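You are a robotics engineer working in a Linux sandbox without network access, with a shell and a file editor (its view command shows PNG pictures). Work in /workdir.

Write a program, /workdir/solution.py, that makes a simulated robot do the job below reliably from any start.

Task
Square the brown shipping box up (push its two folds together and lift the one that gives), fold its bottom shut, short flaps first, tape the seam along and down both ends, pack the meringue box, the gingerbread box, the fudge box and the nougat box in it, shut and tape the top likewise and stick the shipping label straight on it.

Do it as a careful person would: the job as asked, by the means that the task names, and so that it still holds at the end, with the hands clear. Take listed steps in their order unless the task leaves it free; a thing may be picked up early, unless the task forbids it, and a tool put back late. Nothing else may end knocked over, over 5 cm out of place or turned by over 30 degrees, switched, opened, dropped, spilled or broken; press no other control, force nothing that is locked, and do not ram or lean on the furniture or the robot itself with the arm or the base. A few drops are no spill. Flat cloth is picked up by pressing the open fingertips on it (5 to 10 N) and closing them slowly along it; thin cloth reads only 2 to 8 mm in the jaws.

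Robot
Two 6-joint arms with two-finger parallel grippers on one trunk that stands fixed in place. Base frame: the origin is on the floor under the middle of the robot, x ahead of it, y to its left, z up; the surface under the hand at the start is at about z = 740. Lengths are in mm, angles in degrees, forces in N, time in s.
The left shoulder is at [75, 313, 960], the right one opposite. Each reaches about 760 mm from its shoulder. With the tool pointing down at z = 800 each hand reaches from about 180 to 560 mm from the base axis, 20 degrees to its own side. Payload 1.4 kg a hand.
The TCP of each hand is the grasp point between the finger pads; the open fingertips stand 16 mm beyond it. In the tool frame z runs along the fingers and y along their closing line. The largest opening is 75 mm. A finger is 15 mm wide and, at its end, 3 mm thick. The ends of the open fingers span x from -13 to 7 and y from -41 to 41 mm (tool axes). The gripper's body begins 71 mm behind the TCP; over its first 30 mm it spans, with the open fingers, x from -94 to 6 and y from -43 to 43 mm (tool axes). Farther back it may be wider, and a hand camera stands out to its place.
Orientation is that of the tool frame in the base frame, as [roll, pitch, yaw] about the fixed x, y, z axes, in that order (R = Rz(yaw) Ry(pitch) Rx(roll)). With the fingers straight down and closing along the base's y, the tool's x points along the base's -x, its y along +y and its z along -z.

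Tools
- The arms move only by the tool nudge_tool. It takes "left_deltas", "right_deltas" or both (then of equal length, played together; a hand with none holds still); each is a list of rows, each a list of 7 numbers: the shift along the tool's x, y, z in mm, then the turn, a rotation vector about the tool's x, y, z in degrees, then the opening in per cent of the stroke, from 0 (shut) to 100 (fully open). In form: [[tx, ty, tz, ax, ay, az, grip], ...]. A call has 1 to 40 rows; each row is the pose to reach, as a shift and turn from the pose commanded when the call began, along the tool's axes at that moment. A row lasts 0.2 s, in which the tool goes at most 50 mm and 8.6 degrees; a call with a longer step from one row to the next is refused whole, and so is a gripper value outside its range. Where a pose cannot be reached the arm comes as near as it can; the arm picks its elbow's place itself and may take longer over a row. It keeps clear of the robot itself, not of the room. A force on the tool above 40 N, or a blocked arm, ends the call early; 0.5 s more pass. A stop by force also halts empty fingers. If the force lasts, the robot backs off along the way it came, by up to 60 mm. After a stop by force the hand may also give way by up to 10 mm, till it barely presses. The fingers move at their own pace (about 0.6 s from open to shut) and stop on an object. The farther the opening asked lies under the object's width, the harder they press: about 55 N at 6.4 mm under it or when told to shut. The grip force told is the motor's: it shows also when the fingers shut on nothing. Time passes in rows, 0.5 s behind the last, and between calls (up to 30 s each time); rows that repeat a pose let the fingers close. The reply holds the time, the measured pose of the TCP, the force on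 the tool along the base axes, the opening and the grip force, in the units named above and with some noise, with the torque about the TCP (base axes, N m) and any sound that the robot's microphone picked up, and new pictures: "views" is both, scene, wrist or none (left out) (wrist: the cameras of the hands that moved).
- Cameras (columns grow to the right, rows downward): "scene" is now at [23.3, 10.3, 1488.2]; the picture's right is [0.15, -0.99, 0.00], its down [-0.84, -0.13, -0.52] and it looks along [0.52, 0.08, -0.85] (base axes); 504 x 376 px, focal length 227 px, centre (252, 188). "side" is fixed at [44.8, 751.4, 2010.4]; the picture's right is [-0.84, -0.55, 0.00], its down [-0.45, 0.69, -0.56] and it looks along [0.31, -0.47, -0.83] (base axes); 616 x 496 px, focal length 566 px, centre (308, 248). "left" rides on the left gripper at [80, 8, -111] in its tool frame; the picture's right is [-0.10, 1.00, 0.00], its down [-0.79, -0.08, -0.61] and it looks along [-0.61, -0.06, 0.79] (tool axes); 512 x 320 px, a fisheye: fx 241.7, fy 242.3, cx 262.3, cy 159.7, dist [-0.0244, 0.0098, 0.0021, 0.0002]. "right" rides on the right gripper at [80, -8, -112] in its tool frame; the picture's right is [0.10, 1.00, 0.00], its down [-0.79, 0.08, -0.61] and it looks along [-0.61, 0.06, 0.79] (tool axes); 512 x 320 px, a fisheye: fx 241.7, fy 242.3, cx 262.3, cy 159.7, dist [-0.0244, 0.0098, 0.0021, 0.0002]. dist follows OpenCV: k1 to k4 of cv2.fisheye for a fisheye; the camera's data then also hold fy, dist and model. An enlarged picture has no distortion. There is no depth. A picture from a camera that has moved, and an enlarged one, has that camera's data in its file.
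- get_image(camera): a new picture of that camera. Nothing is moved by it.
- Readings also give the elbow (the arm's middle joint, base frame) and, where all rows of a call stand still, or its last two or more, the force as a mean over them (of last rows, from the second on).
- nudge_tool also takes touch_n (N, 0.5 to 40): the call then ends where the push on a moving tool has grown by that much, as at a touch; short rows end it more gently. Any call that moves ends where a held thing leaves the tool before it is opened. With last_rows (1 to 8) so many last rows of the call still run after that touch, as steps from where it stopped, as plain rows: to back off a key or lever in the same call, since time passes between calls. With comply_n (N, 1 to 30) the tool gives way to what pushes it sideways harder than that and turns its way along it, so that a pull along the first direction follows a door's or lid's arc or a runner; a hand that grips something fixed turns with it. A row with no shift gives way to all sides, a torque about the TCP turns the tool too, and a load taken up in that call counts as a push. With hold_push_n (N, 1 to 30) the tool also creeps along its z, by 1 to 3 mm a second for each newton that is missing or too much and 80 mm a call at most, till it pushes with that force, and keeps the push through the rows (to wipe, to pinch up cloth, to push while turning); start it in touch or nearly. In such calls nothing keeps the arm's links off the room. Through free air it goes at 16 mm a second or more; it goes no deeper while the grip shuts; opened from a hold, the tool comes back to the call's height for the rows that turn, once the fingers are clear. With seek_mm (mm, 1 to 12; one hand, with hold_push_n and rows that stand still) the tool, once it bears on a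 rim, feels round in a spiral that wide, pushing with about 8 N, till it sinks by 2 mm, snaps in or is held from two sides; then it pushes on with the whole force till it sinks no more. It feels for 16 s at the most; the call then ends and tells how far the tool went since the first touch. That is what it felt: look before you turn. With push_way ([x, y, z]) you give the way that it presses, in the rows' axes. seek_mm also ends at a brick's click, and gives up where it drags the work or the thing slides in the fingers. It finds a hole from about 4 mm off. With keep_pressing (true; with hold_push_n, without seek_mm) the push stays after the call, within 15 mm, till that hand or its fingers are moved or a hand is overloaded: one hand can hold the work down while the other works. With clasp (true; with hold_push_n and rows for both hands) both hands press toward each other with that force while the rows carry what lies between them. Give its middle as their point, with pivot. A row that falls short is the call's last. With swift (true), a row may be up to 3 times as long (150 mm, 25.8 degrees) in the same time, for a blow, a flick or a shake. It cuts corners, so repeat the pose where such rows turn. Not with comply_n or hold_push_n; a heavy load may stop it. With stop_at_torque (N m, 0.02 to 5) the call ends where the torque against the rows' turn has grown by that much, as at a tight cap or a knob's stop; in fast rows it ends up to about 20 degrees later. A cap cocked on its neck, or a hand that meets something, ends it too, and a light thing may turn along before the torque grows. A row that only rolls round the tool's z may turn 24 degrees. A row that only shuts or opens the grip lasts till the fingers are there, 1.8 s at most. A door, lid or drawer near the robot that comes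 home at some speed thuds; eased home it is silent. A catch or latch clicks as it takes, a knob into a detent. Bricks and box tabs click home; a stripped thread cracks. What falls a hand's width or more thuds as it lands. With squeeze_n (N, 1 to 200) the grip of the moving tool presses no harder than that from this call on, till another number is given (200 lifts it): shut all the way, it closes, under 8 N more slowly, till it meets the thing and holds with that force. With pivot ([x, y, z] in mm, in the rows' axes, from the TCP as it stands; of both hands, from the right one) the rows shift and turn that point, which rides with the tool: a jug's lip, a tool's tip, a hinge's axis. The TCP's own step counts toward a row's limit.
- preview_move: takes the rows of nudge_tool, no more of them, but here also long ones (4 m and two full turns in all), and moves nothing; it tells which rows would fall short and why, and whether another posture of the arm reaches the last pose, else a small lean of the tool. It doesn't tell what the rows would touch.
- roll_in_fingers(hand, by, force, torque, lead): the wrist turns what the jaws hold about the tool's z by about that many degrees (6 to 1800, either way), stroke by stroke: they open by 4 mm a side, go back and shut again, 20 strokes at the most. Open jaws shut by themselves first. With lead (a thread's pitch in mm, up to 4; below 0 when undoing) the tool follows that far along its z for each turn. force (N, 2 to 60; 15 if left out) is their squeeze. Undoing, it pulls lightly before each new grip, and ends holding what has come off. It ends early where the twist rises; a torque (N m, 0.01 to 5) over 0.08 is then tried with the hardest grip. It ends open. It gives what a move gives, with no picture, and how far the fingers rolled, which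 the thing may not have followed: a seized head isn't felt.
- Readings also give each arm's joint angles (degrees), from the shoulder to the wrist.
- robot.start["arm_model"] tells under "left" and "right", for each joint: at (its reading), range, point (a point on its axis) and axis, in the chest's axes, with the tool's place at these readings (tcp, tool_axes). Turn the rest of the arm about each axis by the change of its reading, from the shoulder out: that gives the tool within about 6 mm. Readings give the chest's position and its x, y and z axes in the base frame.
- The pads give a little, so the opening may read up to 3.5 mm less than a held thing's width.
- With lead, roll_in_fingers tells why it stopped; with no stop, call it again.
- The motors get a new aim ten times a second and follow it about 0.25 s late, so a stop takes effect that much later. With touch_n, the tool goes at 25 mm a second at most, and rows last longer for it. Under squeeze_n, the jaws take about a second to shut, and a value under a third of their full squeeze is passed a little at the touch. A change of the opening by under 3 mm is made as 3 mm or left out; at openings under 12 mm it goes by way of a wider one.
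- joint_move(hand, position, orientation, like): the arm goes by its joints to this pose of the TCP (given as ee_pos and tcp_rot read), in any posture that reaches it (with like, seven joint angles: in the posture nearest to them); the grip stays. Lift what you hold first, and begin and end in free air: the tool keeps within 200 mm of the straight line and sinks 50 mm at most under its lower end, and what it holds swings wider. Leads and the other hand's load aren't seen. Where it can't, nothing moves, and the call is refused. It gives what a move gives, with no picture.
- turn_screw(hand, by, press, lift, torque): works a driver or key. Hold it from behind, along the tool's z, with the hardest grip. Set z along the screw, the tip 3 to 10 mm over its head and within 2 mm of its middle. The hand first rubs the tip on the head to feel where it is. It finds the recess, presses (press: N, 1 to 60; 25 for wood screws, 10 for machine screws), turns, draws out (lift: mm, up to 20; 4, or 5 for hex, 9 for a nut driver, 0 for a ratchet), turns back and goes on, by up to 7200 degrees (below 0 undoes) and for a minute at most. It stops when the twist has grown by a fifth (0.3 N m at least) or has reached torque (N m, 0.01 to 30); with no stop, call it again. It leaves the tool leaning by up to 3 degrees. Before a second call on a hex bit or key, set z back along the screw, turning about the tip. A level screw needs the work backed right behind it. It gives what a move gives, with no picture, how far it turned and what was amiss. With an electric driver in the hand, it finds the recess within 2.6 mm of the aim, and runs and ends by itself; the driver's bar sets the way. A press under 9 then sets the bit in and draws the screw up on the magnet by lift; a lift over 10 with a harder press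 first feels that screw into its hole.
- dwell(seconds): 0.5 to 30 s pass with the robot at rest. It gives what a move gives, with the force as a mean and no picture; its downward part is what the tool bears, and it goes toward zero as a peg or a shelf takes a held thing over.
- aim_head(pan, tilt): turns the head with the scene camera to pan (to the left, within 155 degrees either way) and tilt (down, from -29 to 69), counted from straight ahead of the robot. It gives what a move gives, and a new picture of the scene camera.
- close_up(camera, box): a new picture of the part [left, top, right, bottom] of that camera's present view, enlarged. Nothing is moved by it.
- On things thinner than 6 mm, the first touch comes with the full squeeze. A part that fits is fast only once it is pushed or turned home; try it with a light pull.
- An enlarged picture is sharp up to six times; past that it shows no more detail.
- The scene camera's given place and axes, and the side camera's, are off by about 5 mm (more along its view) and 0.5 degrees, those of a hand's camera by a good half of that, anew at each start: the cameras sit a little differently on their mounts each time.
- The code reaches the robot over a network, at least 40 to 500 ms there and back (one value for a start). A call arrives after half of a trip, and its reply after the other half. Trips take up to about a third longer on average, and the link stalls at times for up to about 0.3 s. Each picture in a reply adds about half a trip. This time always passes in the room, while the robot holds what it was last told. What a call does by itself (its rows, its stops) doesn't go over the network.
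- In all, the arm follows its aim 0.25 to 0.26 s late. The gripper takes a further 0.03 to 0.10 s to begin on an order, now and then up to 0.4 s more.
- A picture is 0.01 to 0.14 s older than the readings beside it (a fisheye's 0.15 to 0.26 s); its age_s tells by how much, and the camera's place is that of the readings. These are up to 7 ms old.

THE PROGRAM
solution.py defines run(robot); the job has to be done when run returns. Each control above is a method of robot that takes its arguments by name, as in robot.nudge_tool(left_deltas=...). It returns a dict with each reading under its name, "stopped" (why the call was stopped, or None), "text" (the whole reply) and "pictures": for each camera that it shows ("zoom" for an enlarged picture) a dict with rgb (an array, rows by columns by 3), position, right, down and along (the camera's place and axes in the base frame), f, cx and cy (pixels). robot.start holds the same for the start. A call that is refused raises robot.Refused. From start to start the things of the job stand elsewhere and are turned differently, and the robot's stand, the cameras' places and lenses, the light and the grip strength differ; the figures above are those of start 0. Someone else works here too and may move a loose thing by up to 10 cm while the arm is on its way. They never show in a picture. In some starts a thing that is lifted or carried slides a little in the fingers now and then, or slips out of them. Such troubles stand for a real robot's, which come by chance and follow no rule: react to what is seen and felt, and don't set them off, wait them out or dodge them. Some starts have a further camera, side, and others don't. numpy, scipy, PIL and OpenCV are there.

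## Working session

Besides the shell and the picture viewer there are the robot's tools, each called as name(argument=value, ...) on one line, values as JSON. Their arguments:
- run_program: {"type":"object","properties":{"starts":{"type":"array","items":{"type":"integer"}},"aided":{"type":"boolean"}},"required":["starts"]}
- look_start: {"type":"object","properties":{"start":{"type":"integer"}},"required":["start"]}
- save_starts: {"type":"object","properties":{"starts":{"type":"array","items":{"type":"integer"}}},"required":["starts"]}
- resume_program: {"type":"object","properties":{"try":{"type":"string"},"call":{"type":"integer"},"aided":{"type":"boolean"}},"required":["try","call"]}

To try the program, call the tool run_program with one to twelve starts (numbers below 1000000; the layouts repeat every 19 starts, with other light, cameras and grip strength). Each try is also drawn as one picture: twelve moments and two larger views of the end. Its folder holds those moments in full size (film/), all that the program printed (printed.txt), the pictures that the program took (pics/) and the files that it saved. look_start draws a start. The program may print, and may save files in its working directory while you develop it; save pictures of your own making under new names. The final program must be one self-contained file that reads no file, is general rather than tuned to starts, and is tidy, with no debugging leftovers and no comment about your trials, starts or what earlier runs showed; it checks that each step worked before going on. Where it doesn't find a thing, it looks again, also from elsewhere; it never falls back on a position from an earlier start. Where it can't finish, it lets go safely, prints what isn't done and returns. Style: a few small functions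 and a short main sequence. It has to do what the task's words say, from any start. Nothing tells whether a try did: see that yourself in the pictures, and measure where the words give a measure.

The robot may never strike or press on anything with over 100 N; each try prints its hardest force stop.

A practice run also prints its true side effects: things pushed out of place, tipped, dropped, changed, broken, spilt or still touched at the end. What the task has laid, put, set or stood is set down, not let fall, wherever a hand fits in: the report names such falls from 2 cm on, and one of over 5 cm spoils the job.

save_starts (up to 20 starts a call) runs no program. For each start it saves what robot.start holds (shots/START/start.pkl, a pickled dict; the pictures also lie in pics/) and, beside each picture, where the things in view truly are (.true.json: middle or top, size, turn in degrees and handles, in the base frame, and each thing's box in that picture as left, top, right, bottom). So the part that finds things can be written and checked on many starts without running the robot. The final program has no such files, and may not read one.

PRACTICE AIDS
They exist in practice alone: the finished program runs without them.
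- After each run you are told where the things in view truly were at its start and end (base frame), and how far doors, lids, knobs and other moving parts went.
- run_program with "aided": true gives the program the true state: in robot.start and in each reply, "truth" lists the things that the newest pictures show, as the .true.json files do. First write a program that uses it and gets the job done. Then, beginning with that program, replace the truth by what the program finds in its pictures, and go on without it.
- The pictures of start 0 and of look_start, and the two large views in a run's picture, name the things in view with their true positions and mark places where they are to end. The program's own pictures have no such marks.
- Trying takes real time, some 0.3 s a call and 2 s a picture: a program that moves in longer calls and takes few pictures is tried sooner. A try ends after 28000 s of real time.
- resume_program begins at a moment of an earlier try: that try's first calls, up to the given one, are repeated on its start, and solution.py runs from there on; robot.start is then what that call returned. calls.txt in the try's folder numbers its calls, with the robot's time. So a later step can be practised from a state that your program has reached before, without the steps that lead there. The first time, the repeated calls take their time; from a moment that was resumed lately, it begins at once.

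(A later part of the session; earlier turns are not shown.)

View /workdir/view/a.png

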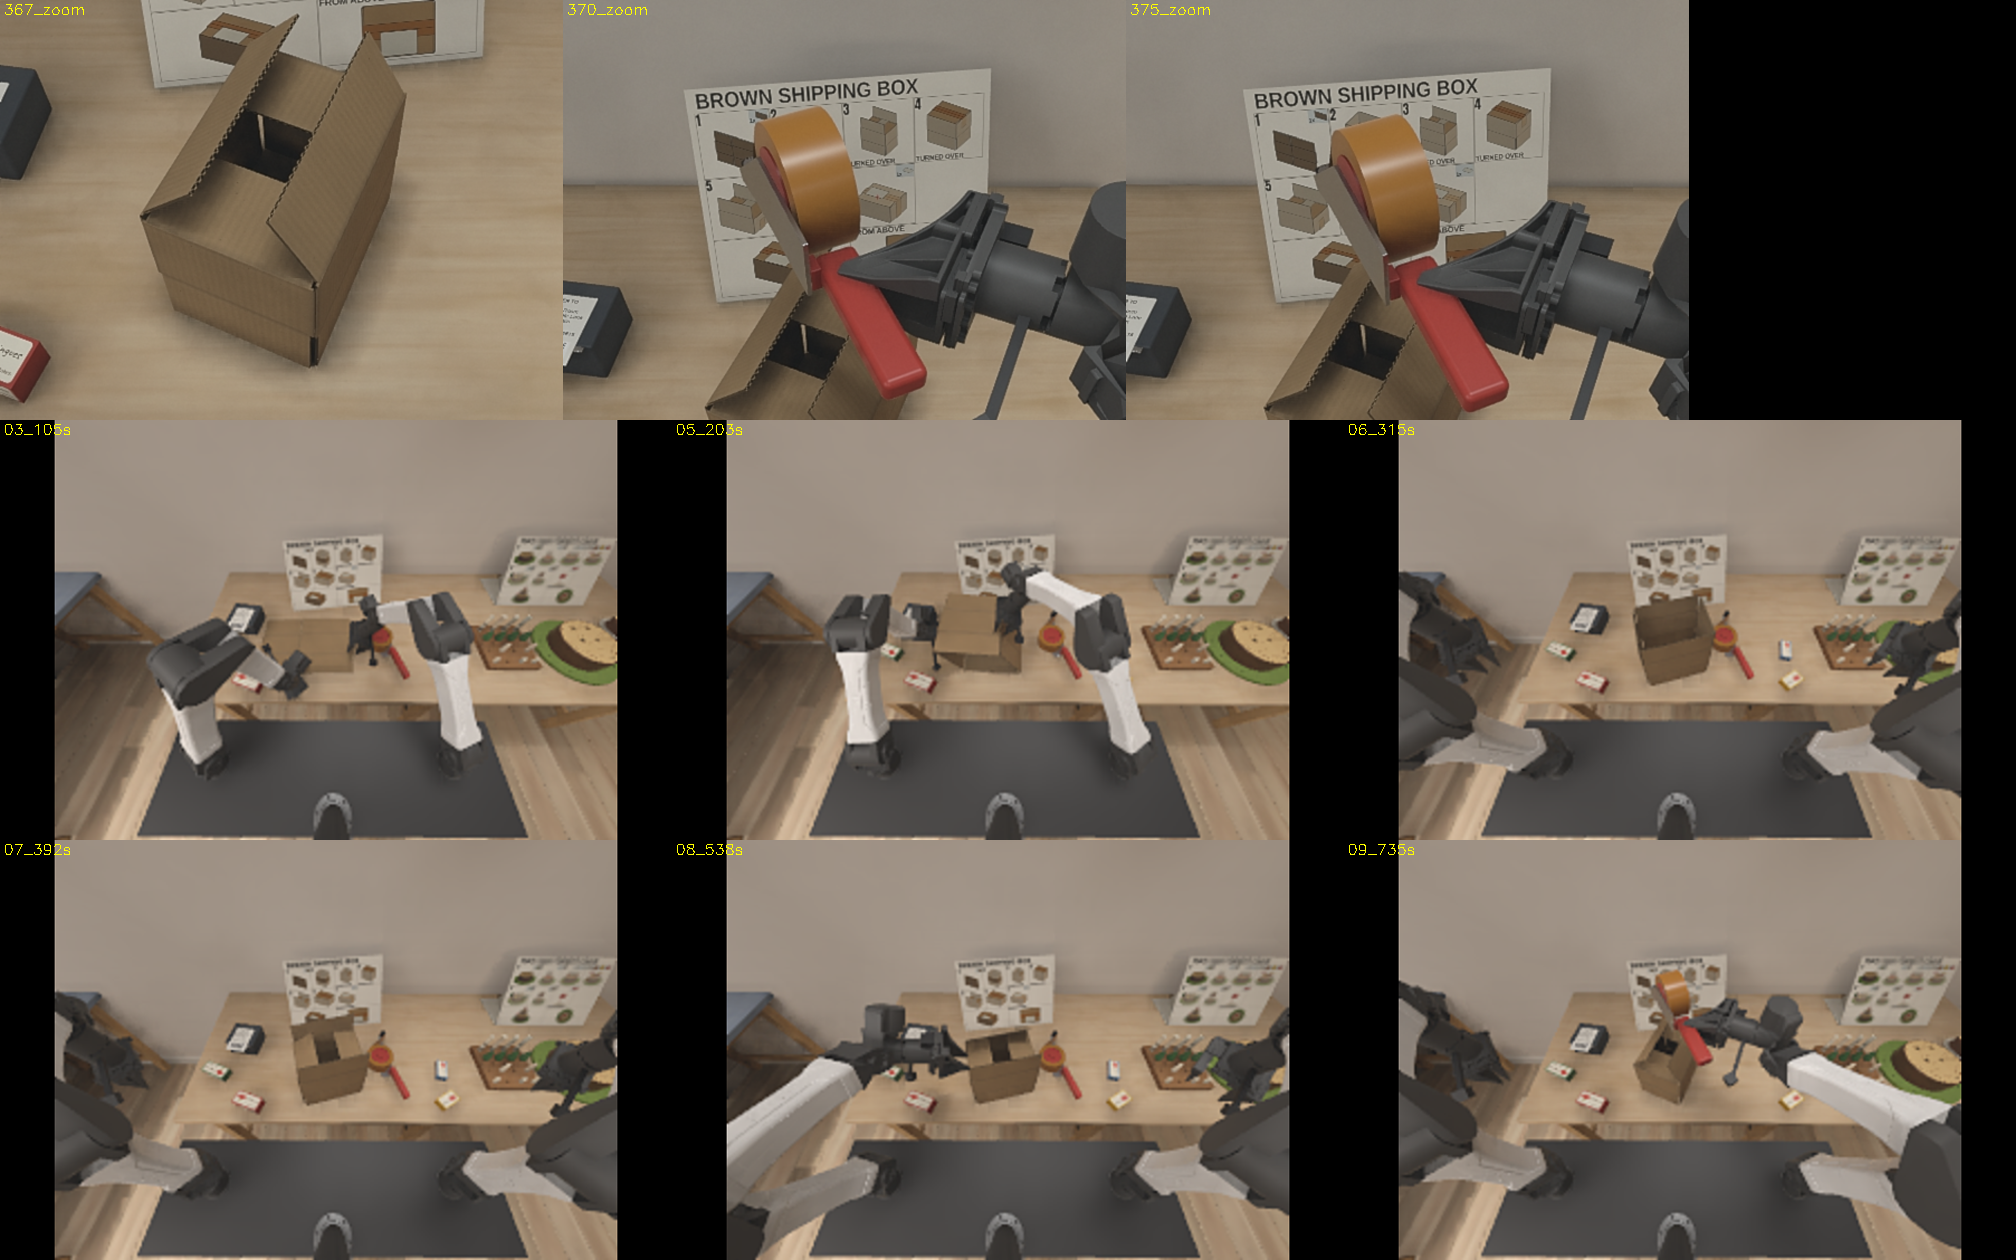

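```bash
cd /workdir; wc -l src/*; cat src/a_geom.py src/b_vision.py
```

```text
   94 src/a_geom.py
  118 src/b_vision.py
  546 src/c_robot.py
  113 src/d_a_things.py
  151 src/d_b_box.py
  201 src/e_square.py
   52 src/f_clasp.py
  171 src/g_flaps.py
   98 src/h_gun.py
  152 src/i_tape.py
   77 src/j_pack.py
   89 src/k_label.py
   57 src/m_main.py
 1919 total
"""Square up, tape, pack, close and label a shipping box with two soft arms."""
from collections import namedtuple

import cv2
import numpy as np
from scipy.optimize import least_squares
from scipy.spatial.transform import Rotation

TABLE = 740.0
HANDS = ("left", "right")
X, Y, Z = np.eye(3)
CORNERS = np.array([(x, y, z) for x in (-1, 1) for y in (-1, 1) for z in (-1, 1)])


# ---------------------------------------------------------------- geometry

def unit(v):
    return np.asarray(v, float) / np.linalg.norm(v, axis=-1, keepdims=True)


def frame(origin=(0, 0, 0), axes=np.eye(3)):
    T = np.eye(4)
    T[:3, :3], T[:3, 3] = axes, origin
    return T


def shift(x=0.0, y=0.0, z=0.0):
    return frame((x, y, z))


def turn(axis, degrees, about=(0, 0, 0)):
    R = cv2.Rodrigues(np.radians(np.asarray(axis, float) * degrees))[0]
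    return frame(about - R @ about, R)


def aim(origin, z, x):
    """The frame with this z axis and its x axis as near to x as can be."""
    z = unit(z)
    x = unit(x - z * (z @ x))
    return frame(origin, np.c_[x, np.cross(z, x), z])


def at(T, points):
    return np.asarray(points, float) @ T[:3, :3].T + T[:3, 3]


def inv(T):
    return np.linalg.inv(T)


def rotvec(R):
    return Rotation.from_matrix(R[:3, :3]).as_rotvec(degrees=True)


def apart(A, B):
    """Distance and angle between two frames."""
    return np.linalg.norm(A[:3, 3] - B[:3, 3]), np.linalg.norm(rotvec(inv(A) @ B))


def between(A, B, t):
    T = A @ turn(rotvec(inv(A) @ B), t)
    T[:3, 3] = A[:3, 3] + (B[:3, 3] - A[:3, 3]) * t
    return T


def heading(v):
    return np.degrees(np.arctan2(v[1], v[0]))


def level(degrees):
    return turn(Z, degrees)[:3, 0]


def wrap(degrees, period=360):
    return (degrees + period / 2) % period - period / 2


def sin(degrees):
    return np.sin(np.radians(degrees))


def cos(degrees):
    return np.cos(np.radians(degrees))


def block(T, low, high):
    """A cuboid as (frame at its middle, half sizes), from its corners in the frame T."""
    low, high = np.array(low, float), np.array(high, float)
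    return T @ frame((low + high) / 2), np.abs(high - low) / 2


def placed(T, blocks):
    return [(T @ B, half) for B, half in blocks]


# ---------------------------------------------------------------- pictures

def project(picture, points):
    d = (points - picture["position"]) @ np.array([picture[k] for k in ("right", "down", "along")]).T
    return picture["f"] * d[..., :2] / d[..., 2:] + (picture["cx"], picture["cy"])


def moved(T, picture):
    """The picture with its camera's place and axes carried along by T."""
    axes = {k: T[:3, :3] @ picture[k] for k in ("right", "down", "along")}
    return {**picture, **axes, "position": at(T, picture["position"])}


def tints(picture, grid):
    """The logarithms of red/green, blue/green and brightness at a grid of points; NaN outside the picture."""
    light = np.log(picture["rgb"] + np.float32(8))
    tint = np.dstack([light[..., 0] - light[..., 1], light[..., 2] - light[..., 1], light.mean(2)])
    return cv2.remap(tint, project(picture, grid).astype(np.float32), None, cv2.INTER_LINEAR, borderValue=[np.nan] * 3)


def scale(picture, point):
    """Pixels to the millimetre at a point."""
    return picture["f"] / ((point - picture["position"]) @ picture["along"])


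def hidden(picture, points, blocks):
    """Which points lie behind one of the blocks."""
    covered = np.zeros(len(points), bool)
    for T, half in blocks:
        start = at(inv(T), points)
        way = unit(at(inv(T), picture["position"]) - start) + 1e-9
        ends = np.array([(-half - start) / way, (half - start) / way])
        covered |= ends.max(0).min(1) > np.maximum(ends.min(0).max(1), 0) + 0.3
    return covered


def block_edges(blocks, shortest=10):
    lines = []
    for T, half in blocks:
        for i in np.flatnonzero(2 * half > shortest):
            for signs in ((1, 1), (1, -1), (-1, 1), (-1, -1)):
                lines.append(at(T, [np.insert(signs, i, end) * half for end in (-1, 1)]))
    return lines


def outline(corners):
    return list(zip(corners, np.roll(corners, 1, 0)))


def dotted(lines, spacing=9):
    """Points along lines, and the lines' directions there."""
    points, ways = [], []
    for a, b in lines:
        n = max(1, int(np.linalg.norm(b - a) / spacing))
        points += [a + (b - a) * (i + 0.5) / n for i in range(n)]
        ways += [unit(b - a)] * n
    return np.array(points), np.array(ways)


class Edges:
    """How strongly a picture shows an edge, for each pixel and each of 12 directions."""

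    def __init__(self, picture):
        self.picture, self.widened = picture, {}
        light = np.log(cv2.GaussianBlur(picture["rgb"].astype(np.float32), (0, 0), 0.8) + 12)
        warmth = 2.5 * cv2.GaussianBlur(light[..., 0] - light[..., 2], (0, 0), 0.8)
        down, right = np.gradient(np.dstack([light.mean(2), warmth]), axis=(0, 1))
        self.maps = []
        for angle in np.arange(12) * 15:
            across, along = down * cos(angle) - right * sin(angle), down * sin(angle) + right * cos(angle)
            step = np.maximum(np.abs(across) - np.abs(along), 0).max(2) ** 2
            self.maps.append((step / (step + 0.04 ** 2)).astype(np.float32))

    def read(self, points, ways, slack):
        """Edge strength at points with these directions, if each may be off by slack pixels."""
        if slack not in self.widened:
            square = np.ones((2 * slack + 1,) * 2)
            self.widened[slack] = np.pad([cv2.GaussianBlur(cv2.dilate(m, square), (0, 0), 0.5 + slack / 2)
                                          for m in self.maps], ((0, 0), (1, 1), (1, 1)))
        maps, pixels = self.widened[slack], project(self.picture, points)
        d = project(self.picture, points + ways) - pixels
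        direction = np.rint(np.arctan2(d[..., 1], d[..., 0]) * 12 / np.pi).astype(int) % 12
        u, v = (np.clip(pixels[..., i] + 1.5, 0, maps.shape[2 - i] - 1).astype(int) for i in (0, 1))
        return maps[direction, v, u]


def shown(edges, lines, blocks, slack=2):
    """How well these lines show (0 to 1), as far as the blocks don't hide them."""
    points, ways = dotted(lines, 4)
    seen = ~hidden(edges.picture, points, blocks)
    return edges.read(points, ways, int(slack * scale(edges.picture, points[0])))[seen].sum() / (seen.sum() + 5)


def locate(edges, lines, guess, spread, blocks=(), others=()):
    """The pose near guess at which a model's lines lie best on a picture's edges, and how well (0 to 1).

    spread bounds the shifts along and turns about the model's axes; blocks are the model's own solids
    and others those of the room that may hide it.
    """
    points, ways = dotted(lines)
    seen = ~hidden(edges.picture, at(guess, points), placed(guess, blocks) + list(others))
    if seen.sum() < 10:
        return guess, 0.0
    points, ways = points[seen], ways[seen]
    lever = np.r_[1, 1, 1, np.full(3, np.radians(np.linalg.norm(points, axis=1).mean()))]
    random, best, reach = np.random.default_rng(0), np.zeros((1, 6)), np.array(spread, float)
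    first = int(np.clip(8 * np.prod(1 + reach * lever / 5), 1500, 16000))
    for step, count in ((5, first), (3, min(first, 3000)), (1.5, 1500), (0.7, 800), (0.3, 600)):
        tries = best[random.integers(len(best), size=count)] + random.uniform(-1, 1, (count, 6)) * reach
        R = guess[:3, :3] @ Rotation.from_rotvec(tries[:, 3:], degrees=True).as_matrix()
        some = slice(None, None, 1 + len(points) * count // 2000000)
        fit = edges.read(points[some] @ R.transpose(0, 2, 1) + at(guess, tries[:, None, :3]),
                         ways[some] @ R.transpose(0, 2, 1), int(step * scale(edges.picture, guess[:3, 3]))).mean(1)
        best, reach = tries[np.argsort(-fit)[:count // 100]], np.minimum(reach, 1.5 * step / lever)
    found = best.mean(0)
    return guess @ frame(found[:3]) @ turn(found[3:], 1), fit.max()
```

```bash
cd /workdir; cat src/c_robot.py
```

```text
# ---------------------------------------------------------------- the arms

JOINTS = [0, 1, 3, 4, 5, 6]                           # the readings that belong to real joints
STIFFNESS = np.radians([80, 80, 80, 12, 12, 12]) * 1000  # N mm per degree
FRICTION = np.array([0.3, 0.9, 0.9, 0.9, 0.9, 0.7])   # degrees by which a joint trails its command
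HOME = np.array([0.0, 0, 90, 0, 90, 0])               # upper arm upright, hand straight ahead
PARKED = np.array([-42.0, 0, 95, 75, 90, 0])
SHOWN = np.array([[26, 54, 48, 79, 90, 35], [-17, 40, 66, 75, 38, -102], [-27, 36, 70, 67, 42, 16],
                  [-39, 6, 125, 54, 45, 1], [1, 1, 103, 76, 90, 44], [8, -23, 131, 43, 36, -66],
                  [6, -43, 159, 13, 36, -87], [44, -10, 153, -38, 56, -68], [24, 21, 115, -27, 39, -56],
                  [20, 30, 90, 35, 50, -30]], float)   # postures in which the head sees both fingertips
TIP = 16.0                                            # a hand's frame lies this far beyond the TCP
FREE = np.zeros(3)
OTHER, WAYS = {"left": "right", "right": "left"}, {"left": 1, "right": -1}
ROOM = [block(np.eye(4), (100, -900, 0), (1000, 900, TABLE + 75)),   # what lies on the table, and the easel behind
        block(shift(630, 0, TABLE) @ turn(Y, 30), (0, -450, 0), (300, 450, 300))]
TRUNK = [block(np.eye(4), (-100, -425, 0), (152, 425, 853)), block(np.eye(4), (-40, -35, 0), (30, 35, 1600)),
         *(block(shift(y=y), (0, -32, 0), (106, 32, 1000)) for y in (-300, 300))]
BULK = np.array([(-44, 0, -176, 41), (90, 0, -139, 26), *((x, way * y, z, r) for way in (1, -1) for x, y, z, r in (
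    (-77, 40, -77, 36), (-7, 45, -68, 32), (-6, 32, -19, 29)))])   # the balls of a hand that the robot keeps off its trunk


class Miss(Exception):
    """A step didn't work."""


def check(condition, trouble):
    if not condition:
        raise Miss(trouble)


def hand(tip, toward=0, pitch=90, roll=0, lean=0):
    """A hand frame whose fingers point along this heading and so far down, leaning to the right.

    Unrolled, the camera is below the hand; a roll of 90 takes it to the left.
    """
    return frame(tip) @ turn(Z, toward) @ turn(X, lean) @ turn(Y, 90 + pitch) @ turn(Z, roll)


def hand_blocks(T, opening=75):
    """The room that a hand takes up."""
    side = opening / 2
    return [block(T, low, high) for low, high in (
        ((-30, -side - 8, -35), (6, side + 8, 0)), ((-65, -side - 18, -60), (6, side + 18, -35)),
        ((-100, -side - 42, -125), (8, side + 42, -60)), ((-80, -36, -250), (0, 36, -125)),
        ((0, -25, -160), (112, 25, -105)))]


def hand_balls(opening):
    """Balls (x, y, z, radius) that cover a hand."""
    finger = np.array([(0, 1, -4, 5), (-6, 3, -20, 9), (0, 5, -38, 7), (-31, 5, -39, 8), (-45, 8, -55, 10),
                       (-4, 12, -72, 11), (-85, 10, -82, 14)]) + (0, opening / 2, 0, 0)
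    side = np.vstack([finger, (-80, 30, -105, 18), (-45, 30, -105, 18), (-10, 30, -105, 18)])
    return np.vstack([side, side * (1, -1, 1, 1), (-45, 0, -140, 40), (25, 0, -150, 10), (50, 0, -145, 10),
                      (88, 0, -130, 26)])


def carried(T, balls):
    return np.c_[at(T, balls[:, :3]), balls[:, 3]]


def clearance(balls, blocks):
    """The least gap between balls and blocks; below 0 where they overlap."""
    gaps = [np.inf]
    for T, half in blocks:
        d = np.abs((balls[:, :3] - T[:3, 3]) @ T[:3, :3]) - half
        gaps.append((np.linalg.norm(np.maximum(d, 0), axis=1) + np.minimum(d.max(1), 0) - balls[:, 3]).min())
    return min(gaps)


def spacing(balls, others):
    """The least gap between two sets of balls."""
    return (np.linalg.norm(balls[:, None, :3] - others[:, :3], axis=2) - balls[:, 3:] - others[:, 3]).min()


def easiest(options, trouble):
    """The earliest of the options that gives about as little trouble as any."""
    best = (np.inf, None)
    for i, option in enumerate(options):
        if best[0] > 8 * i / len(options):
            best = min(best, (trouble(option) + 8 * i / len(options), i))
    log("easiest", best[1], [o for o in options[best[1]] if np.ndim(o) == 0] if isinstance(options[0], tuple) else options[best[1]] if np.ndim(options[0]) == 0 else "", round(best[0], 1))
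    return options[best[1]]


class Arm:
    """One arm: its geometry, how far it truly is from its readings, and what it was last told."""

    def __init__(self, start, side):
        model, chest = start["arm_model"][side], np.array(start["chest position"])
        self.zero, self.limits = np.array(model["at"])[JOINTS], (np.array(model["range"])[JOINTS] + (1, -1)).T
        self.pivots, self.axes = np.array(model["point"])[JOINTS] + chest, unit(np.array(model["axis"])[JOINTS])
        self.tool = aim(model["tcp"] + chest, *np.array(model["tool_axes"])[[2, 0]])
        self.home = self.chain(HOME)
        self.error = np.zeros(9)                      # joint offsets and a shift of the shoulder
        self.read = self.goal = self.told = np.array(start[side + "_joint angles"])[JOINTS]
        self.lead, self.bias = np.zeros(6), np.zeros(6)
        self.push, self.trim, self.grip = np.zeros(3), np.zeros(3), 100.0
        self.camera = moved(inv(self.chain(self.read)[0]), start["pictures"][side])
        self.borne, self.middle, self.margin, self.adrift = 0, FREE, 13, False
        self.hold()

    def hold(self, name=None, grasp=np.eye(4), balls=(), weight=0, middle=FREE, point=FREE):
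        """Note what the hand holds, and in which grasp.

        In the thing's frame, balls cover it, its weight acts at middle, and it pushes at point.
        """
        self.thing, self.grasp, self.held = name, grasp, carried(inv(grasp), np.reshape(balls, (-1, 4)))
        self.weight, self.point = weight, at(inv(grasp), point)
        if weight:
            self.middle = at(inv(grasp), middle)

    def chain(self, q):
        """The TCP's frame, the joints' places and their axes, as the robot reckons them."""
        T, pivots, axes = np.eye(4), [], []
        for pivot, axis, angle in zip(self.pivots, self.axes, q - self.zero):
            pivots.append(at(T, pivot))
            axes.append(T[:3, :3] @ axis)
            T = T @ turn(axis, angle, pivot)
        return T @ self.tool, np.array(pivots), np.array(axes)

    def pose(self, q):
        """Where the hand truly is at these readings."""
        return frame(self.error[6:]) @ self.chain(q + self.error[:6])[0] @ shift(z=TIP)

    def jacobian(self, q, point):
        """How far a point of the hand moves for a degree of each joint."""
        T, pivots, axes = self.chain(q + self.error[:6])
        return np.radians(np.cross(axes, at(T, TIP * Z + point) - pivots)).T

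    def solve(self, T):
        """The readings that put the hand at T, and by how much T lies beyond the arm's length."""
        home, (base, shoulder, elbow, pitch, yaw, roll), axes = self.home
        motion, hand_way = frame(-self.error[6:]) @ T @ inv(home @ shift(z=TIP)), axes[0, 2]
        wrist = at(motion, (yaw[0], roll[1], roll[2])) - base
        down, left, spin = Rotation.from_matrix((turn(Z, -heading(wrist)) @ motion)[:3, :3]).as_euler("YZX", True)
        upper, fore, span = (complex(v[0], v[2]) for v in (
            elbow - shoulder, pitch - elbow, (np.hypot(*wrist[:2]), 0, wrist[2]) + base - shoulder
            - (yaw - pitch)[0] * np.array([cos(down), 0, -sin(down)])))
        bend = np.arccos(np.clip((abs(span) ** 2 - abs(upper) ** 2 - abs(fore) ** 2) / abs(2 * upper * fore), -1, 1))
        first = np.angle((abs(upper) + abs(fore) * np.exp(-1j * bend)) * upper / span, True)
        second = np.degrees(bend) + np.angle(fore / upper, True)
        q = HOME + (hand_way * heading(wrist), first, second, down - first - second, -hand_way * left, hand_way * spin)
        return q - self.error[:6], max(abs(span) - abs(upper) - abs(fore) + 4, 0)

    def leeway(self, q):
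        """How far the hand and what it holds stay from the trunk."""
        return clearance(carried(self.chain(q)[0] @ shift(z=TIP), np.vstack([BULK, self.held])), TRUNK)

    def strain(self, path):
        """How ill a list of poses suits the arm: 0 if all are easy, over 14 if one can't be reached."""
        worst = 0
        for T in np.reshape(path, (-1, 4, 4)):
            q, beyond = self.solve(T)
            room = min(np.minimum(q - self.limits[0], self.limits[1] - q).min(), q[2] - 14)
            worst = max(worst, beyond + max(13 - room, 0) + max(self.margin - self.leeway(q), 0))
        return worst

    def give(self, q):
        """How far the soft joints must be told beyond q to bear the load and push as wanted."""
        torques = self.push @ self.jacobian(q, self.point) + self.borne * self.jacobian(q, self.middle)[2]
        return np.degrees(torques) / STIFFNESS

    def firmer(self, most):
        """The push, up to most, that takes up the better part of what the tip lags behind its goal."""
        J = self.jacobian(self.goal, self.point)
        softness = J * np.degrees(1 / STIFFNESS) @ J.T + np.eye(3)
        push = self.push + 0.8 * np.linalg.solve(softness, at(self.pose(self.goal) - self.pose(self.read), self.point))
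        return push * min(1, most / (np.linalg.norm(push) + 1e-9))

    def catch_up(self, force, most):
        """Trim the push, up to most, by what the tip lags behind its goal across the force; returns that lag."""
        J = self.jacobian(self.goal, self.point)
        across = np.eye(3) - np.outer(force, force) / (force @ force + 1e-9)
        lag = across @ at(self.pose(self.goal) - self.pose(self.read), self.point)
        self.trim = across @ (self.trim + 0.7 * np.linalg.solve(J * np.degrees(1 / STIFFNESS) @ J.T + np.eye(3), lag))
        self.trim *= min(1, most / (np.linalg.norm(self.trim) + 1e-9))
        return np.linalg.norm(lag)

    def command(self, q):
        """The command that brings the arm to q, ahead of it by the joints' friction."""
        self.lead, self.goal = np.clip(self.lead + 6 * (q - self.goal), -FRICTION, FRICTION), q
        return np.clip(q + self.lead + self.bias + self.give(q), *self.limits)

    def balls(self, q, opening=None):
        T, pivots, _ = self.chain(q + self.error[:6])
        links = np.vstack([np.linspace(pivots[1:3], pivots[2:4], 7).reshape(-1, 3), pivots[4:]])
        own = carried(T @ shift(z=TIP), np.vstack([hand_balls(0.75 * self.grip if opening is None else opening), self.held]))
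        return carried(frame(self.error[6:]), np.vstack([np.c_[links, np.full(len(links), 44)], own]))

    def blocks(self):
        pivots = self.chain(self.read + self.error[:6])[1] + self.error[6:]
        links = [block(aim(a, b - a, X + Y), (-42, -42, -35), (42, 42, np.linalg.norm(b - a) + 35))
                 for a, b in zip(pivots[1:5], pivots[2:])]
        return links + hand_blocks(self.pose(self.read), 0.75 * self.grip)


class Rig:
    """The robot, moved by true poses of its fingertips."""

    def __init__(self, robot):
        self.robot, self.last = robot, robot.start
        self.arms = {side: Arm(robot.start, side) for side in HANDS}
        self.camera, self.camera_error = robot.start["pictures"]["scene"], np.eye(4)
        self.places, self.shapes, self.rooms = {}, {}, {}   # by name, a thing's frame, its shape and the blocks round it
        self.sounds, self.berths, self.lifting = "", list(BERTHS), None

    def remember(self, name, T, shape, room=None):
        self.places[name], self.shapes[name], self.rooms[name] = T, shape, placed(T, room or shape.solids)
        return T

    def around(self, *but):
        """The blocks round the things on the table."""
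        return [b for name, blocks in self.rooms.items() if name not in but for b in blocks]

    def note(self, reply):
        self.last = reply
        self.sounds += "".join(line for line in reply["text"].splitlines() if "heard" in line)
        for side, arm in self.arms.items():
            arm.read = np.array(reply[side + "_joint angles"])[JOINTS]
        return reply

    def pose(self, side):
        return self.arms[side].pose(self.arms[side].read)

    def goal(self, side):
        return self.arms[side].pose(self.arms[side].goal)

    def opening(self, side):
        return self.last[side + "_opening"]

    def anchor(self, side):
        """Tell the arm to stay where it is, so that its command is known; close to the robot's body that has to wait."""
        arm = self.arms[side]
        arm.lead, arm.bias, arm.push, arm.borne, arm.adrift = np.zeros(6), np.zeros(6), FREE, 0, False
        arm.told = arm.goal = arm.read
        T = arm.chain(arm.told)[0]
        angles = Rotation.from_matrix(T[:3, :3]).as_euler("xyz", degrees=True)
        try:
            self.note(self.robot.joint_move(hand=side, position=T[:3, 3].tolist(), orientation=angles.tolist()))
        except self.robot.Refused:
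            log("anchor refused")
            arm.adrift = True

    def take_up(self):
        """Tell the arms in two goes to bear what they now hold: a sudden change would pass for a blocked arm."""
        arms = {side: arm for side, arm in self.arms.items() if abs(arm.weight - arm.borne) > 0.1}
        for share in (0.5, 1) if arms else ():
            for arm in arms.values():
                arm.borne += share * (arm.weight - arm.borne)
            self.play({side: [arm.command(arm.goal)] for side, arm in arms.items()})

    def play(self, commands, **options):
        """Send equally long lists of joint commands as rows, split where a step is too long."""
        rows = {side: [] for side in commands}
        for step in zip(*commands.values()):
            ends = {side: ((rows[side] or [self.arms[side].told])[-1], q) for side, q in zip(commands, step)}
            size = max(np.max(np.array(apart(*map(self.arms[side].pose, pair))) / (46, 7.8))
                       for side, pair in ends.items())
            for side, (a, b) in ends.items():
                rows[side] += list(np.linspace(a, b, int(size) + 2)[1:])
        for first in range(0, len(rows[side]), 40):
            deltas = {}
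            for side in rows:
                arm, part = self.arms[side], rows[side][first:first + 40]
                base = inv(arm.chain(arm.told)[0])
                deltas[side + "_deltas"] = [[*D[:3, 3].tolist(), *rotvec(D).tolist(), arm.grip]
                                            for D in (base @ arm.chain(q)[0] for q in part)]
                arm.told = part[-1]
            reply = self.note(self.robot.nudge_tool(**deltas, **options))
            if reply["stopped"] or "short" in reply["text"]:
                log("STOP", reply["stopped"], [line for line in reply["text"].splitlines() if "short" in line], [(self.arms[h].goal, self.arms[h].told - self.arms[h].read, reply[h + "_force"]) for h in rows])
                for side in rows:
                    self.arms[side].margin += 4 * (self.arms[side].leeway(self.arms[side].read) < 30)
                    self.anchor(side)
                raise Miss(reply["stopped"] or "an arm can't get there")

    def move(self, paths, speed=150, push=None):
        """Take the hands through their lists of poses, straight from one to the next, at speed mm/s.

        push gives for a hand the force that its tip is to exert by the end of the first leg.
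        """
        self.take_up()
        paths = {side: [self.goal(side), *np.reshape(path, (-1, 4, 4))] for side, path in paths.items()}
        commands = {side: [] for side in paths}
        for leg in zip(*(zip(path, path[1:]) for path in paths.values())):
            size = max(max(far, 5 * angle) for far, angle in (apart(*ends) for ends in leg))
            count = max(int(size / (0.2 * speed)) + 1, 4 if push else 1)
            for side, ends in zip(paths, leg):
                arm = self.arms[side]
                pushes = np.linspace(arm.push, (push or {}).get(side, arm.push), count + 1)
                for i in range(1, count + 1):
                    q, miss = arm.solve(between(*ends, i / count))
                    if miss > 2 or (q < arm.limits[0]).any() or (q > arm.limits[1]).any():
                        unreach(side, round(miss), q)
                    q = np.clip(q, *arm.limits)
                    arm.push = pushes[i]
                    commands[side].append(arm.command(q))
            push = None
        self.play(commands)

    def reach(self, poses, forces=None, most=6, within=3, speed=40):
        """Move to poses, pushing up to most newtons harder till the tips are within so many mm of them.

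        forces gives for a hand the force with which it bears on the work: that way the work stops it.
        """
        forces = {side: np.array((forces or {}).get(side, FREE), float) for side in poses}
        for _ in range(4):
            self.move(poses, speed, {side: forces[side] + self.arms[side].trim for side in poses})
            if max([self.arms[side].catch_up(forces[side], most) for side in poses]) < within:
                return True
        return False

    def touch(self, poses):
        """Lower the hands step by step till they stall on what lies at about these poses; returns how far above those."""
        heights, before = {}, dict.fromkeys(poses, np.inf)
        for z in range(-4, -35, -6):
            going = {side: T for side, T in poses.items() if side not in heights}
            self.move({side: [shift(z=z) @ T] * 2 for side, T in going.items()}, 30)
            for side, T in going.items():
                height = self.pose(side)[2, 3] - T[2, 3]
                if height > z + 7 and height > before[side] - 2:
                    heights[side] = height
                before[side] = height
            if len(heights) == len(poses):
                self.move({side: shift(z=heights[side]) @ T for side, T in poses.items()}, 30)
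                log("touch", z, {side: round(float(h), 1) for side, h in heights.items()})
                return heights
        raise Miss("the fingers touch nothing")

    def bear(self, poses, forces):
        """Push on what lies at about these poses, and stay where that stops the hands; returns their shifts from the poses."""
        self.move(poses, 30, {side: forces[side] * Z / 2 for side in poses})
        self.move({side: [T] * 2 for side, T in poses.items()}, 30, forces)
        shifts = {side: frame(self.pose(side)[:3, 3] - T[:3, 3]) for side, T in poses.items()}
        log("bear", {side: S[:3, 3] for side, S in shifts.items()})
        self.move({side: shifts[side] @ T for side, T in poses.items()}, 30)
        return shifts

    def press(self, side, force):
        """Stay, and push with this force."""
        self.arms[side].trim = FREE
        self.move({side: self.goal(side)}, push={side: force})

    def ease(self, paths, speed=60):
        """Move, and stop pushing."""
        for side in paths:
            self.arms[side].trim = FREE
        self.move(paths, speed, dict.fromkeys(paths, FREE))

    def trouble(self, side, poses, blocks, opening):
        """How ill these poses suit the arm, and how much too near to the blocks they take it."""
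        arm = self.arms[side]
        gap = min(clearance(arm.balls(arm.solve(T)[0], opening), blocks) for T in poses)
        return arm.strain(poses) + max(12 - gap, 0)

    def swing(self, postures):
        """Take the arms to these joint angles, each joint at an even pace."""
        count = int(max(np.abs(q - self.arms[side].goal).max() for side, q in postures.items()) / 6) + 1
        steps = {side: np.linspace(self.arms[side].goal, q, count + 1)[1:] for side, q in postures.items()}
        self.play({side: [self.arms[side].command(q) for q in steps[side]] for side in steps})

    def route(self, side, end):
        """Joint angles on the way to end that keep clear of the things, the other arm and the trunk."""
        arm, other = self.arms[side], self.arms[OTHER[side]]
        blocks, others = ROOM + self.around(), other.balls(other.goal)

        def gap(q):
            balls = arm.balls(q)
            return min(clearance(balls, blocks), spacing(balls, others) - 10, arm.leeway(q) + 5)

        def steps(vias):
            stops = [arm.goal, *vias, end]
            return np.vstack([np.linspace(a, b, int(np.abs(b - a).max() / 5) + 2)[1:] for a, b in zip(stops, stops[1:])])

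        def cost(vias):
            path = steps(vias)
            gone = np.cumsum(np.abs(np.diff(path, axis=0, prepend=[arm.goal]))[:, :4].max(1))
            wanted = np.minimum(30, np.minimum(first + gone, last + gone[-1] - gone)) - 3
            return sum(max(want - gap(q), 0) for want, q in zip(wanted, path)), len(path)

        first, last, random = gap(arm.goal), gap(end), np.random.default_rng(0)
        line, best = np.linspace(arm.goal, end, 6)[[1, 4]], ((np.inf, 0), None)
        for i in range(150):
            vias = line - 9 * i * np.array([0, 1, 0, -0.5, 0, 0]) if i < 5 else best[1] + random.normal(0, 7, (2, 6))
            vias = np.clip(vias, *arm.limits)
            best = min(best, (cost(vias), vias), key=lambda b: b[0][0] + b[0][1] / 4)
            if best[0][0] < 4:
                break
        if i > 5: log("route", side, i, best[0], first, last)
        return steps(best[1])

    def travel(self, targets):
        """Take each hand in turn through free air to a pose, or to joint angles."""
        self.take_up()
        for side, target in targets.items():
            arm = self.arms[side]
            if np.ndim(target) == 2 and arm.strain(target) > 13: unreach(side, "travel", *arm.solve(target))
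            end = np.clip(arm.solve(target)[0] if np.ndim(target) == 2 else target, *arm.limits)
            arm.push = arm.trim = FREE
            self.play({side: [arm.command(q) for q in self.route(side, end)]})

    def busy(self, sides):
        return [side for side in sides if np.abs(self.arms[side].goal - PARKED).max() > 3]

    def park(self, *sides):
        for side in self.busy(sides or HANDS):
            self.travel({side: PARKED})
            if self.arms[side].adrift:
                self.anchor(side)

    def withdraw(self):
        """Stop pushing, let go of all that isn't carried, lift the hands clear and park them."""
        busy = self.busy(HANDS)
        for side in reversed(busy):
            arm = self.arms[side]
            if self.opening(side) < 8 and arm.thing != LABEL:
                arm.hold()
            arm.goal = arm.read
            self.ease({side: self.pose(side)})
        for side in sorted(busy, key=lambda side: self.arms[side].weight):
            arm, T = self.arms[side], self.pose(side)
            if not arm.thing:
                self.grip({side: min(self.opening(side) + 16, 75)})
            T = T @ shift(z=-50 * (T[2, 2] > -0.65 and not arm.thing))
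            self.ease({side: [T, shift(z=np.clip(TABLE + 330 - T[2, 3], 40, 150) if not arm.thing else 150) @ T]})
            self.park(side)

    def settle(self, *sides):
        """In free air, correct the commands till the hands stand where they should."""
        for _ in range(4):
            commands = {}
            for side in sides:
                arm = self.arms[side]
                miss = arm.goal - arm.read
                if apart(self.pose(side), self.goal(side))[0] > 1.5 or np.abs(miss).max() > 0.7:
                    off = np.abs(miss) > 0.15
                    lead = np.where(off, FRICTION * np.sign(miss), arm.lead)
                    q = arm.told + off * (miss + 0.8 * (lead - arm.lead) * (lead * arm.lead <= 0))
                    arm.lead, arm.bias = lead, q - arm.goal - lead - arm.give(arm.goal)
                    commands[side] = [np.clip(q, *arm.limits)] * 2
            if not commands:
                return
            self.play(commands)

    def grip(self, openings, squeeze=200):
        """Open or shut the fingers to so many millimetres."""
        for side, opening in openings.items():
            self.arms[side].grip = float(np.clip(opening / 0.75, 0, 100))
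        self.play({side: [self.arms[side].told] * 4 for side in openings}, squeeze_n=squeeze)

    def rest(self, seconds=0.6):
        self.note(self.robot.dwell(seconds=seconds))

    def look(self, point, radius, side=None):
        """A close-up of what lies within radius of a point, from the head or from the hand on one side."""
        point, error, view = np.array(point, float), self.camera_error, moved(self.camera_error, self.camera)
        if side:
            arm, tcp = self.arms[side], self.pose(side) @ shift(z=-TIP)
            error, view = tcp @ inv(arm.chain(arm.read)[0]), moved(tcp, arm.camera)
        size, pixel = np.array(view["rgb"].shape[1::-1]), project(view, point)
        half = np.minimum(size / size[1] * radius * scale(view, point), size / 2).astype(int)
        if side:
            off = (pixel - size / 2) / view["f"]
            pixel = size / 2 + view["f"] * unit(off) * np.arctan(np.linalg.norm(off))
        middle = np.clip(pixel, half, size - half).astype(int)
        reply = self.robot.close_up(camera=side or "scene", box=np.r_[middle - half, middle + half].tolist())
        return moved(error, reply["pictures"]["zoom"])

    def blocks(self):
        """The parts of the robot that may hide something from the head."""
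        return [block(np.eye(4), (0, -420, 0), (168, 420, 835))] + [b for arm in self.arms.values() for b in arm.blocks()]


# ---------------------------------------------------------------- calibration

def finger_corners(side, opening):
    """The corners of the last 36 mm of a finger in the hand's frame: four at its tip, then four behind."""
    section = np.array([[5, 0, 0], [-6, 0, 0], [5, 2.5, 0], [-6, 2, 0],
                        [5.5, 0, -36], [-37, 0, -36], [5.5, 9.5, -36], [-37, 9, -36]])
    return (section + (0, opening / 2, 0)) * (1, side, 1)


def finger_match(picture, corners, reach):
    """How well a dark finger with these corners fits, for every shift of up to reach pixels."""
    pixels = project(picture, corners)
    low = np.floor(pixels.min(0)).astype(int) - 8
    size = np.ceil(pixels.max(0)).astype(int) + 8 - low
    shape, root = np.zeros(size[::-1] * 3, np.uint8), np.ones(size[::-1], np.uint8)
    cv2.fillConvexPoly(shape, cv2.convexHull((((pixels - low) * 3 + 1) * 16).astype(np.int32)), 255, shift=4)
    cv2.fillConvexPoly(root, cv2.convexHull((pixels[4:] - low).astype(np.int32)), 0)
    shape = cv2.GaussianBlur(cv2.resize(shape, tuple(size), interpolation=cv2.INTER_AREA) / 255, (0, 0), 1)
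    weight = np.clip(cv2.distanceTransform(root, cv2.DIST_L2, 3) / 8 - 0.5, 0, 1)
    outline = (-np.dstack(np.gradient(shape)) * weight[..., None]).astype(np.float32)
    slope = np.dstack(np.gradient(cv2.GaussianBlur(np.log(picture["rgb"].max(2) + np.float32(10)), (0, 0), 0.8)))
    slope /= np.linalg.norm(slope, axis=2, keepdims=True) + 0.1
    window = cv2.warpAffine(slope, np.c_[np.eye(2), reach - low], tuple(size + 2 * reach))
    return cv2.matchTemplate(window, outline, cv2.TM_CCORR) / np.linalg.norm(outline, axis=2).sum()


def find_fingertips(picture, T, opening, reach, slack):
    """The pixels of both fingertips, sought within reach mm of the pose T; None if they don't show."""
    reach, slack = (int(mm * scale(picture, T[:3, 3])) for mm in (reach, slack))
    fingers = [at(T, finger_corners(side, opening)) for side in (-1, 1)]
    fits = [finger_match(picture, corners, reach + slack) for corners in fingers]
    both = sum(cv2.dilate(fit, np.ones((2 * slack + 1,) * 2)) for fit in fits)[slack:-slack, slack:-slack]
    u, v = cv2.minMaxLoc(cv2.GaussianBlur(both, (0, 0), 2))[3]
    peaks = [cv2.minMaxLoc(fit[v:v + 2 * slack + 1, u:u + 2 * slack + 1]) for fit in fits]
    if min(peak[1] for peak in peaks) < 0.33:
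        return None
    return np.array([project(picture, corners[:4].mean(0)) + peak[3] + (u, v) - reach - slack
                     for corners, peak in zip(fingers, peaks)])


def fit_arm(arm, views):
    """Find an arm's errors from (readings, opening, picture) views of its fingertips; True if they agree."""
    def misses(error):
        arm.error, found = error, []
        for q, opening, picture, pixels in seen:
            tips = at(arm.pose(q), [finger_corners(side, opening)[:4].mean(0) for side in (-1, 1)])
            miss = (project(picture, tips) - pixels) / scale(picture, tips[0])
            found += [miss.mean(0), (miss[0] - miss[1]) / 0.6]
        return np.concatenate(found + [error / (1, 1.5, 1.5, 4, 3, 3, 20, 10, 8)])

    for reach, slack in ((38, 5), (12, 3), (4, 2)):
        seen = [(q, opening, picture, find_fingertips(picture, arm.pose(q), opening, reach, slack))
                for q, opening, picture in views]
        seen = [view for view in seen if view[3] is not None]
        fit = least_squares(misses, arm.error, loss="soft_l1")
        arm.error = fit.x
    log("cal", len(seen), fit.fun[:-9].std(), fit.x)
    return len(seen) >= 6 and np.median(np.abs(fit.fun)) < 1.5


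def calibrate(rig, side):
    """Show a hand to the head in several postures, and learn how far it is from its readings."""
    views = []
    rig.grip({side: 75})
    for q in SHOWN:
        rig.swing({side: q})
        rig.rest()
        views.append((rig.arms[side].read, rig.opening(side), rig.look(rig.pose(side)[:3, 3], 80)))
    rig.swing({side: PARKED})
    check(fit_arm(rig.arms[side], views), f"the {side} fingertips can't be made out")
```

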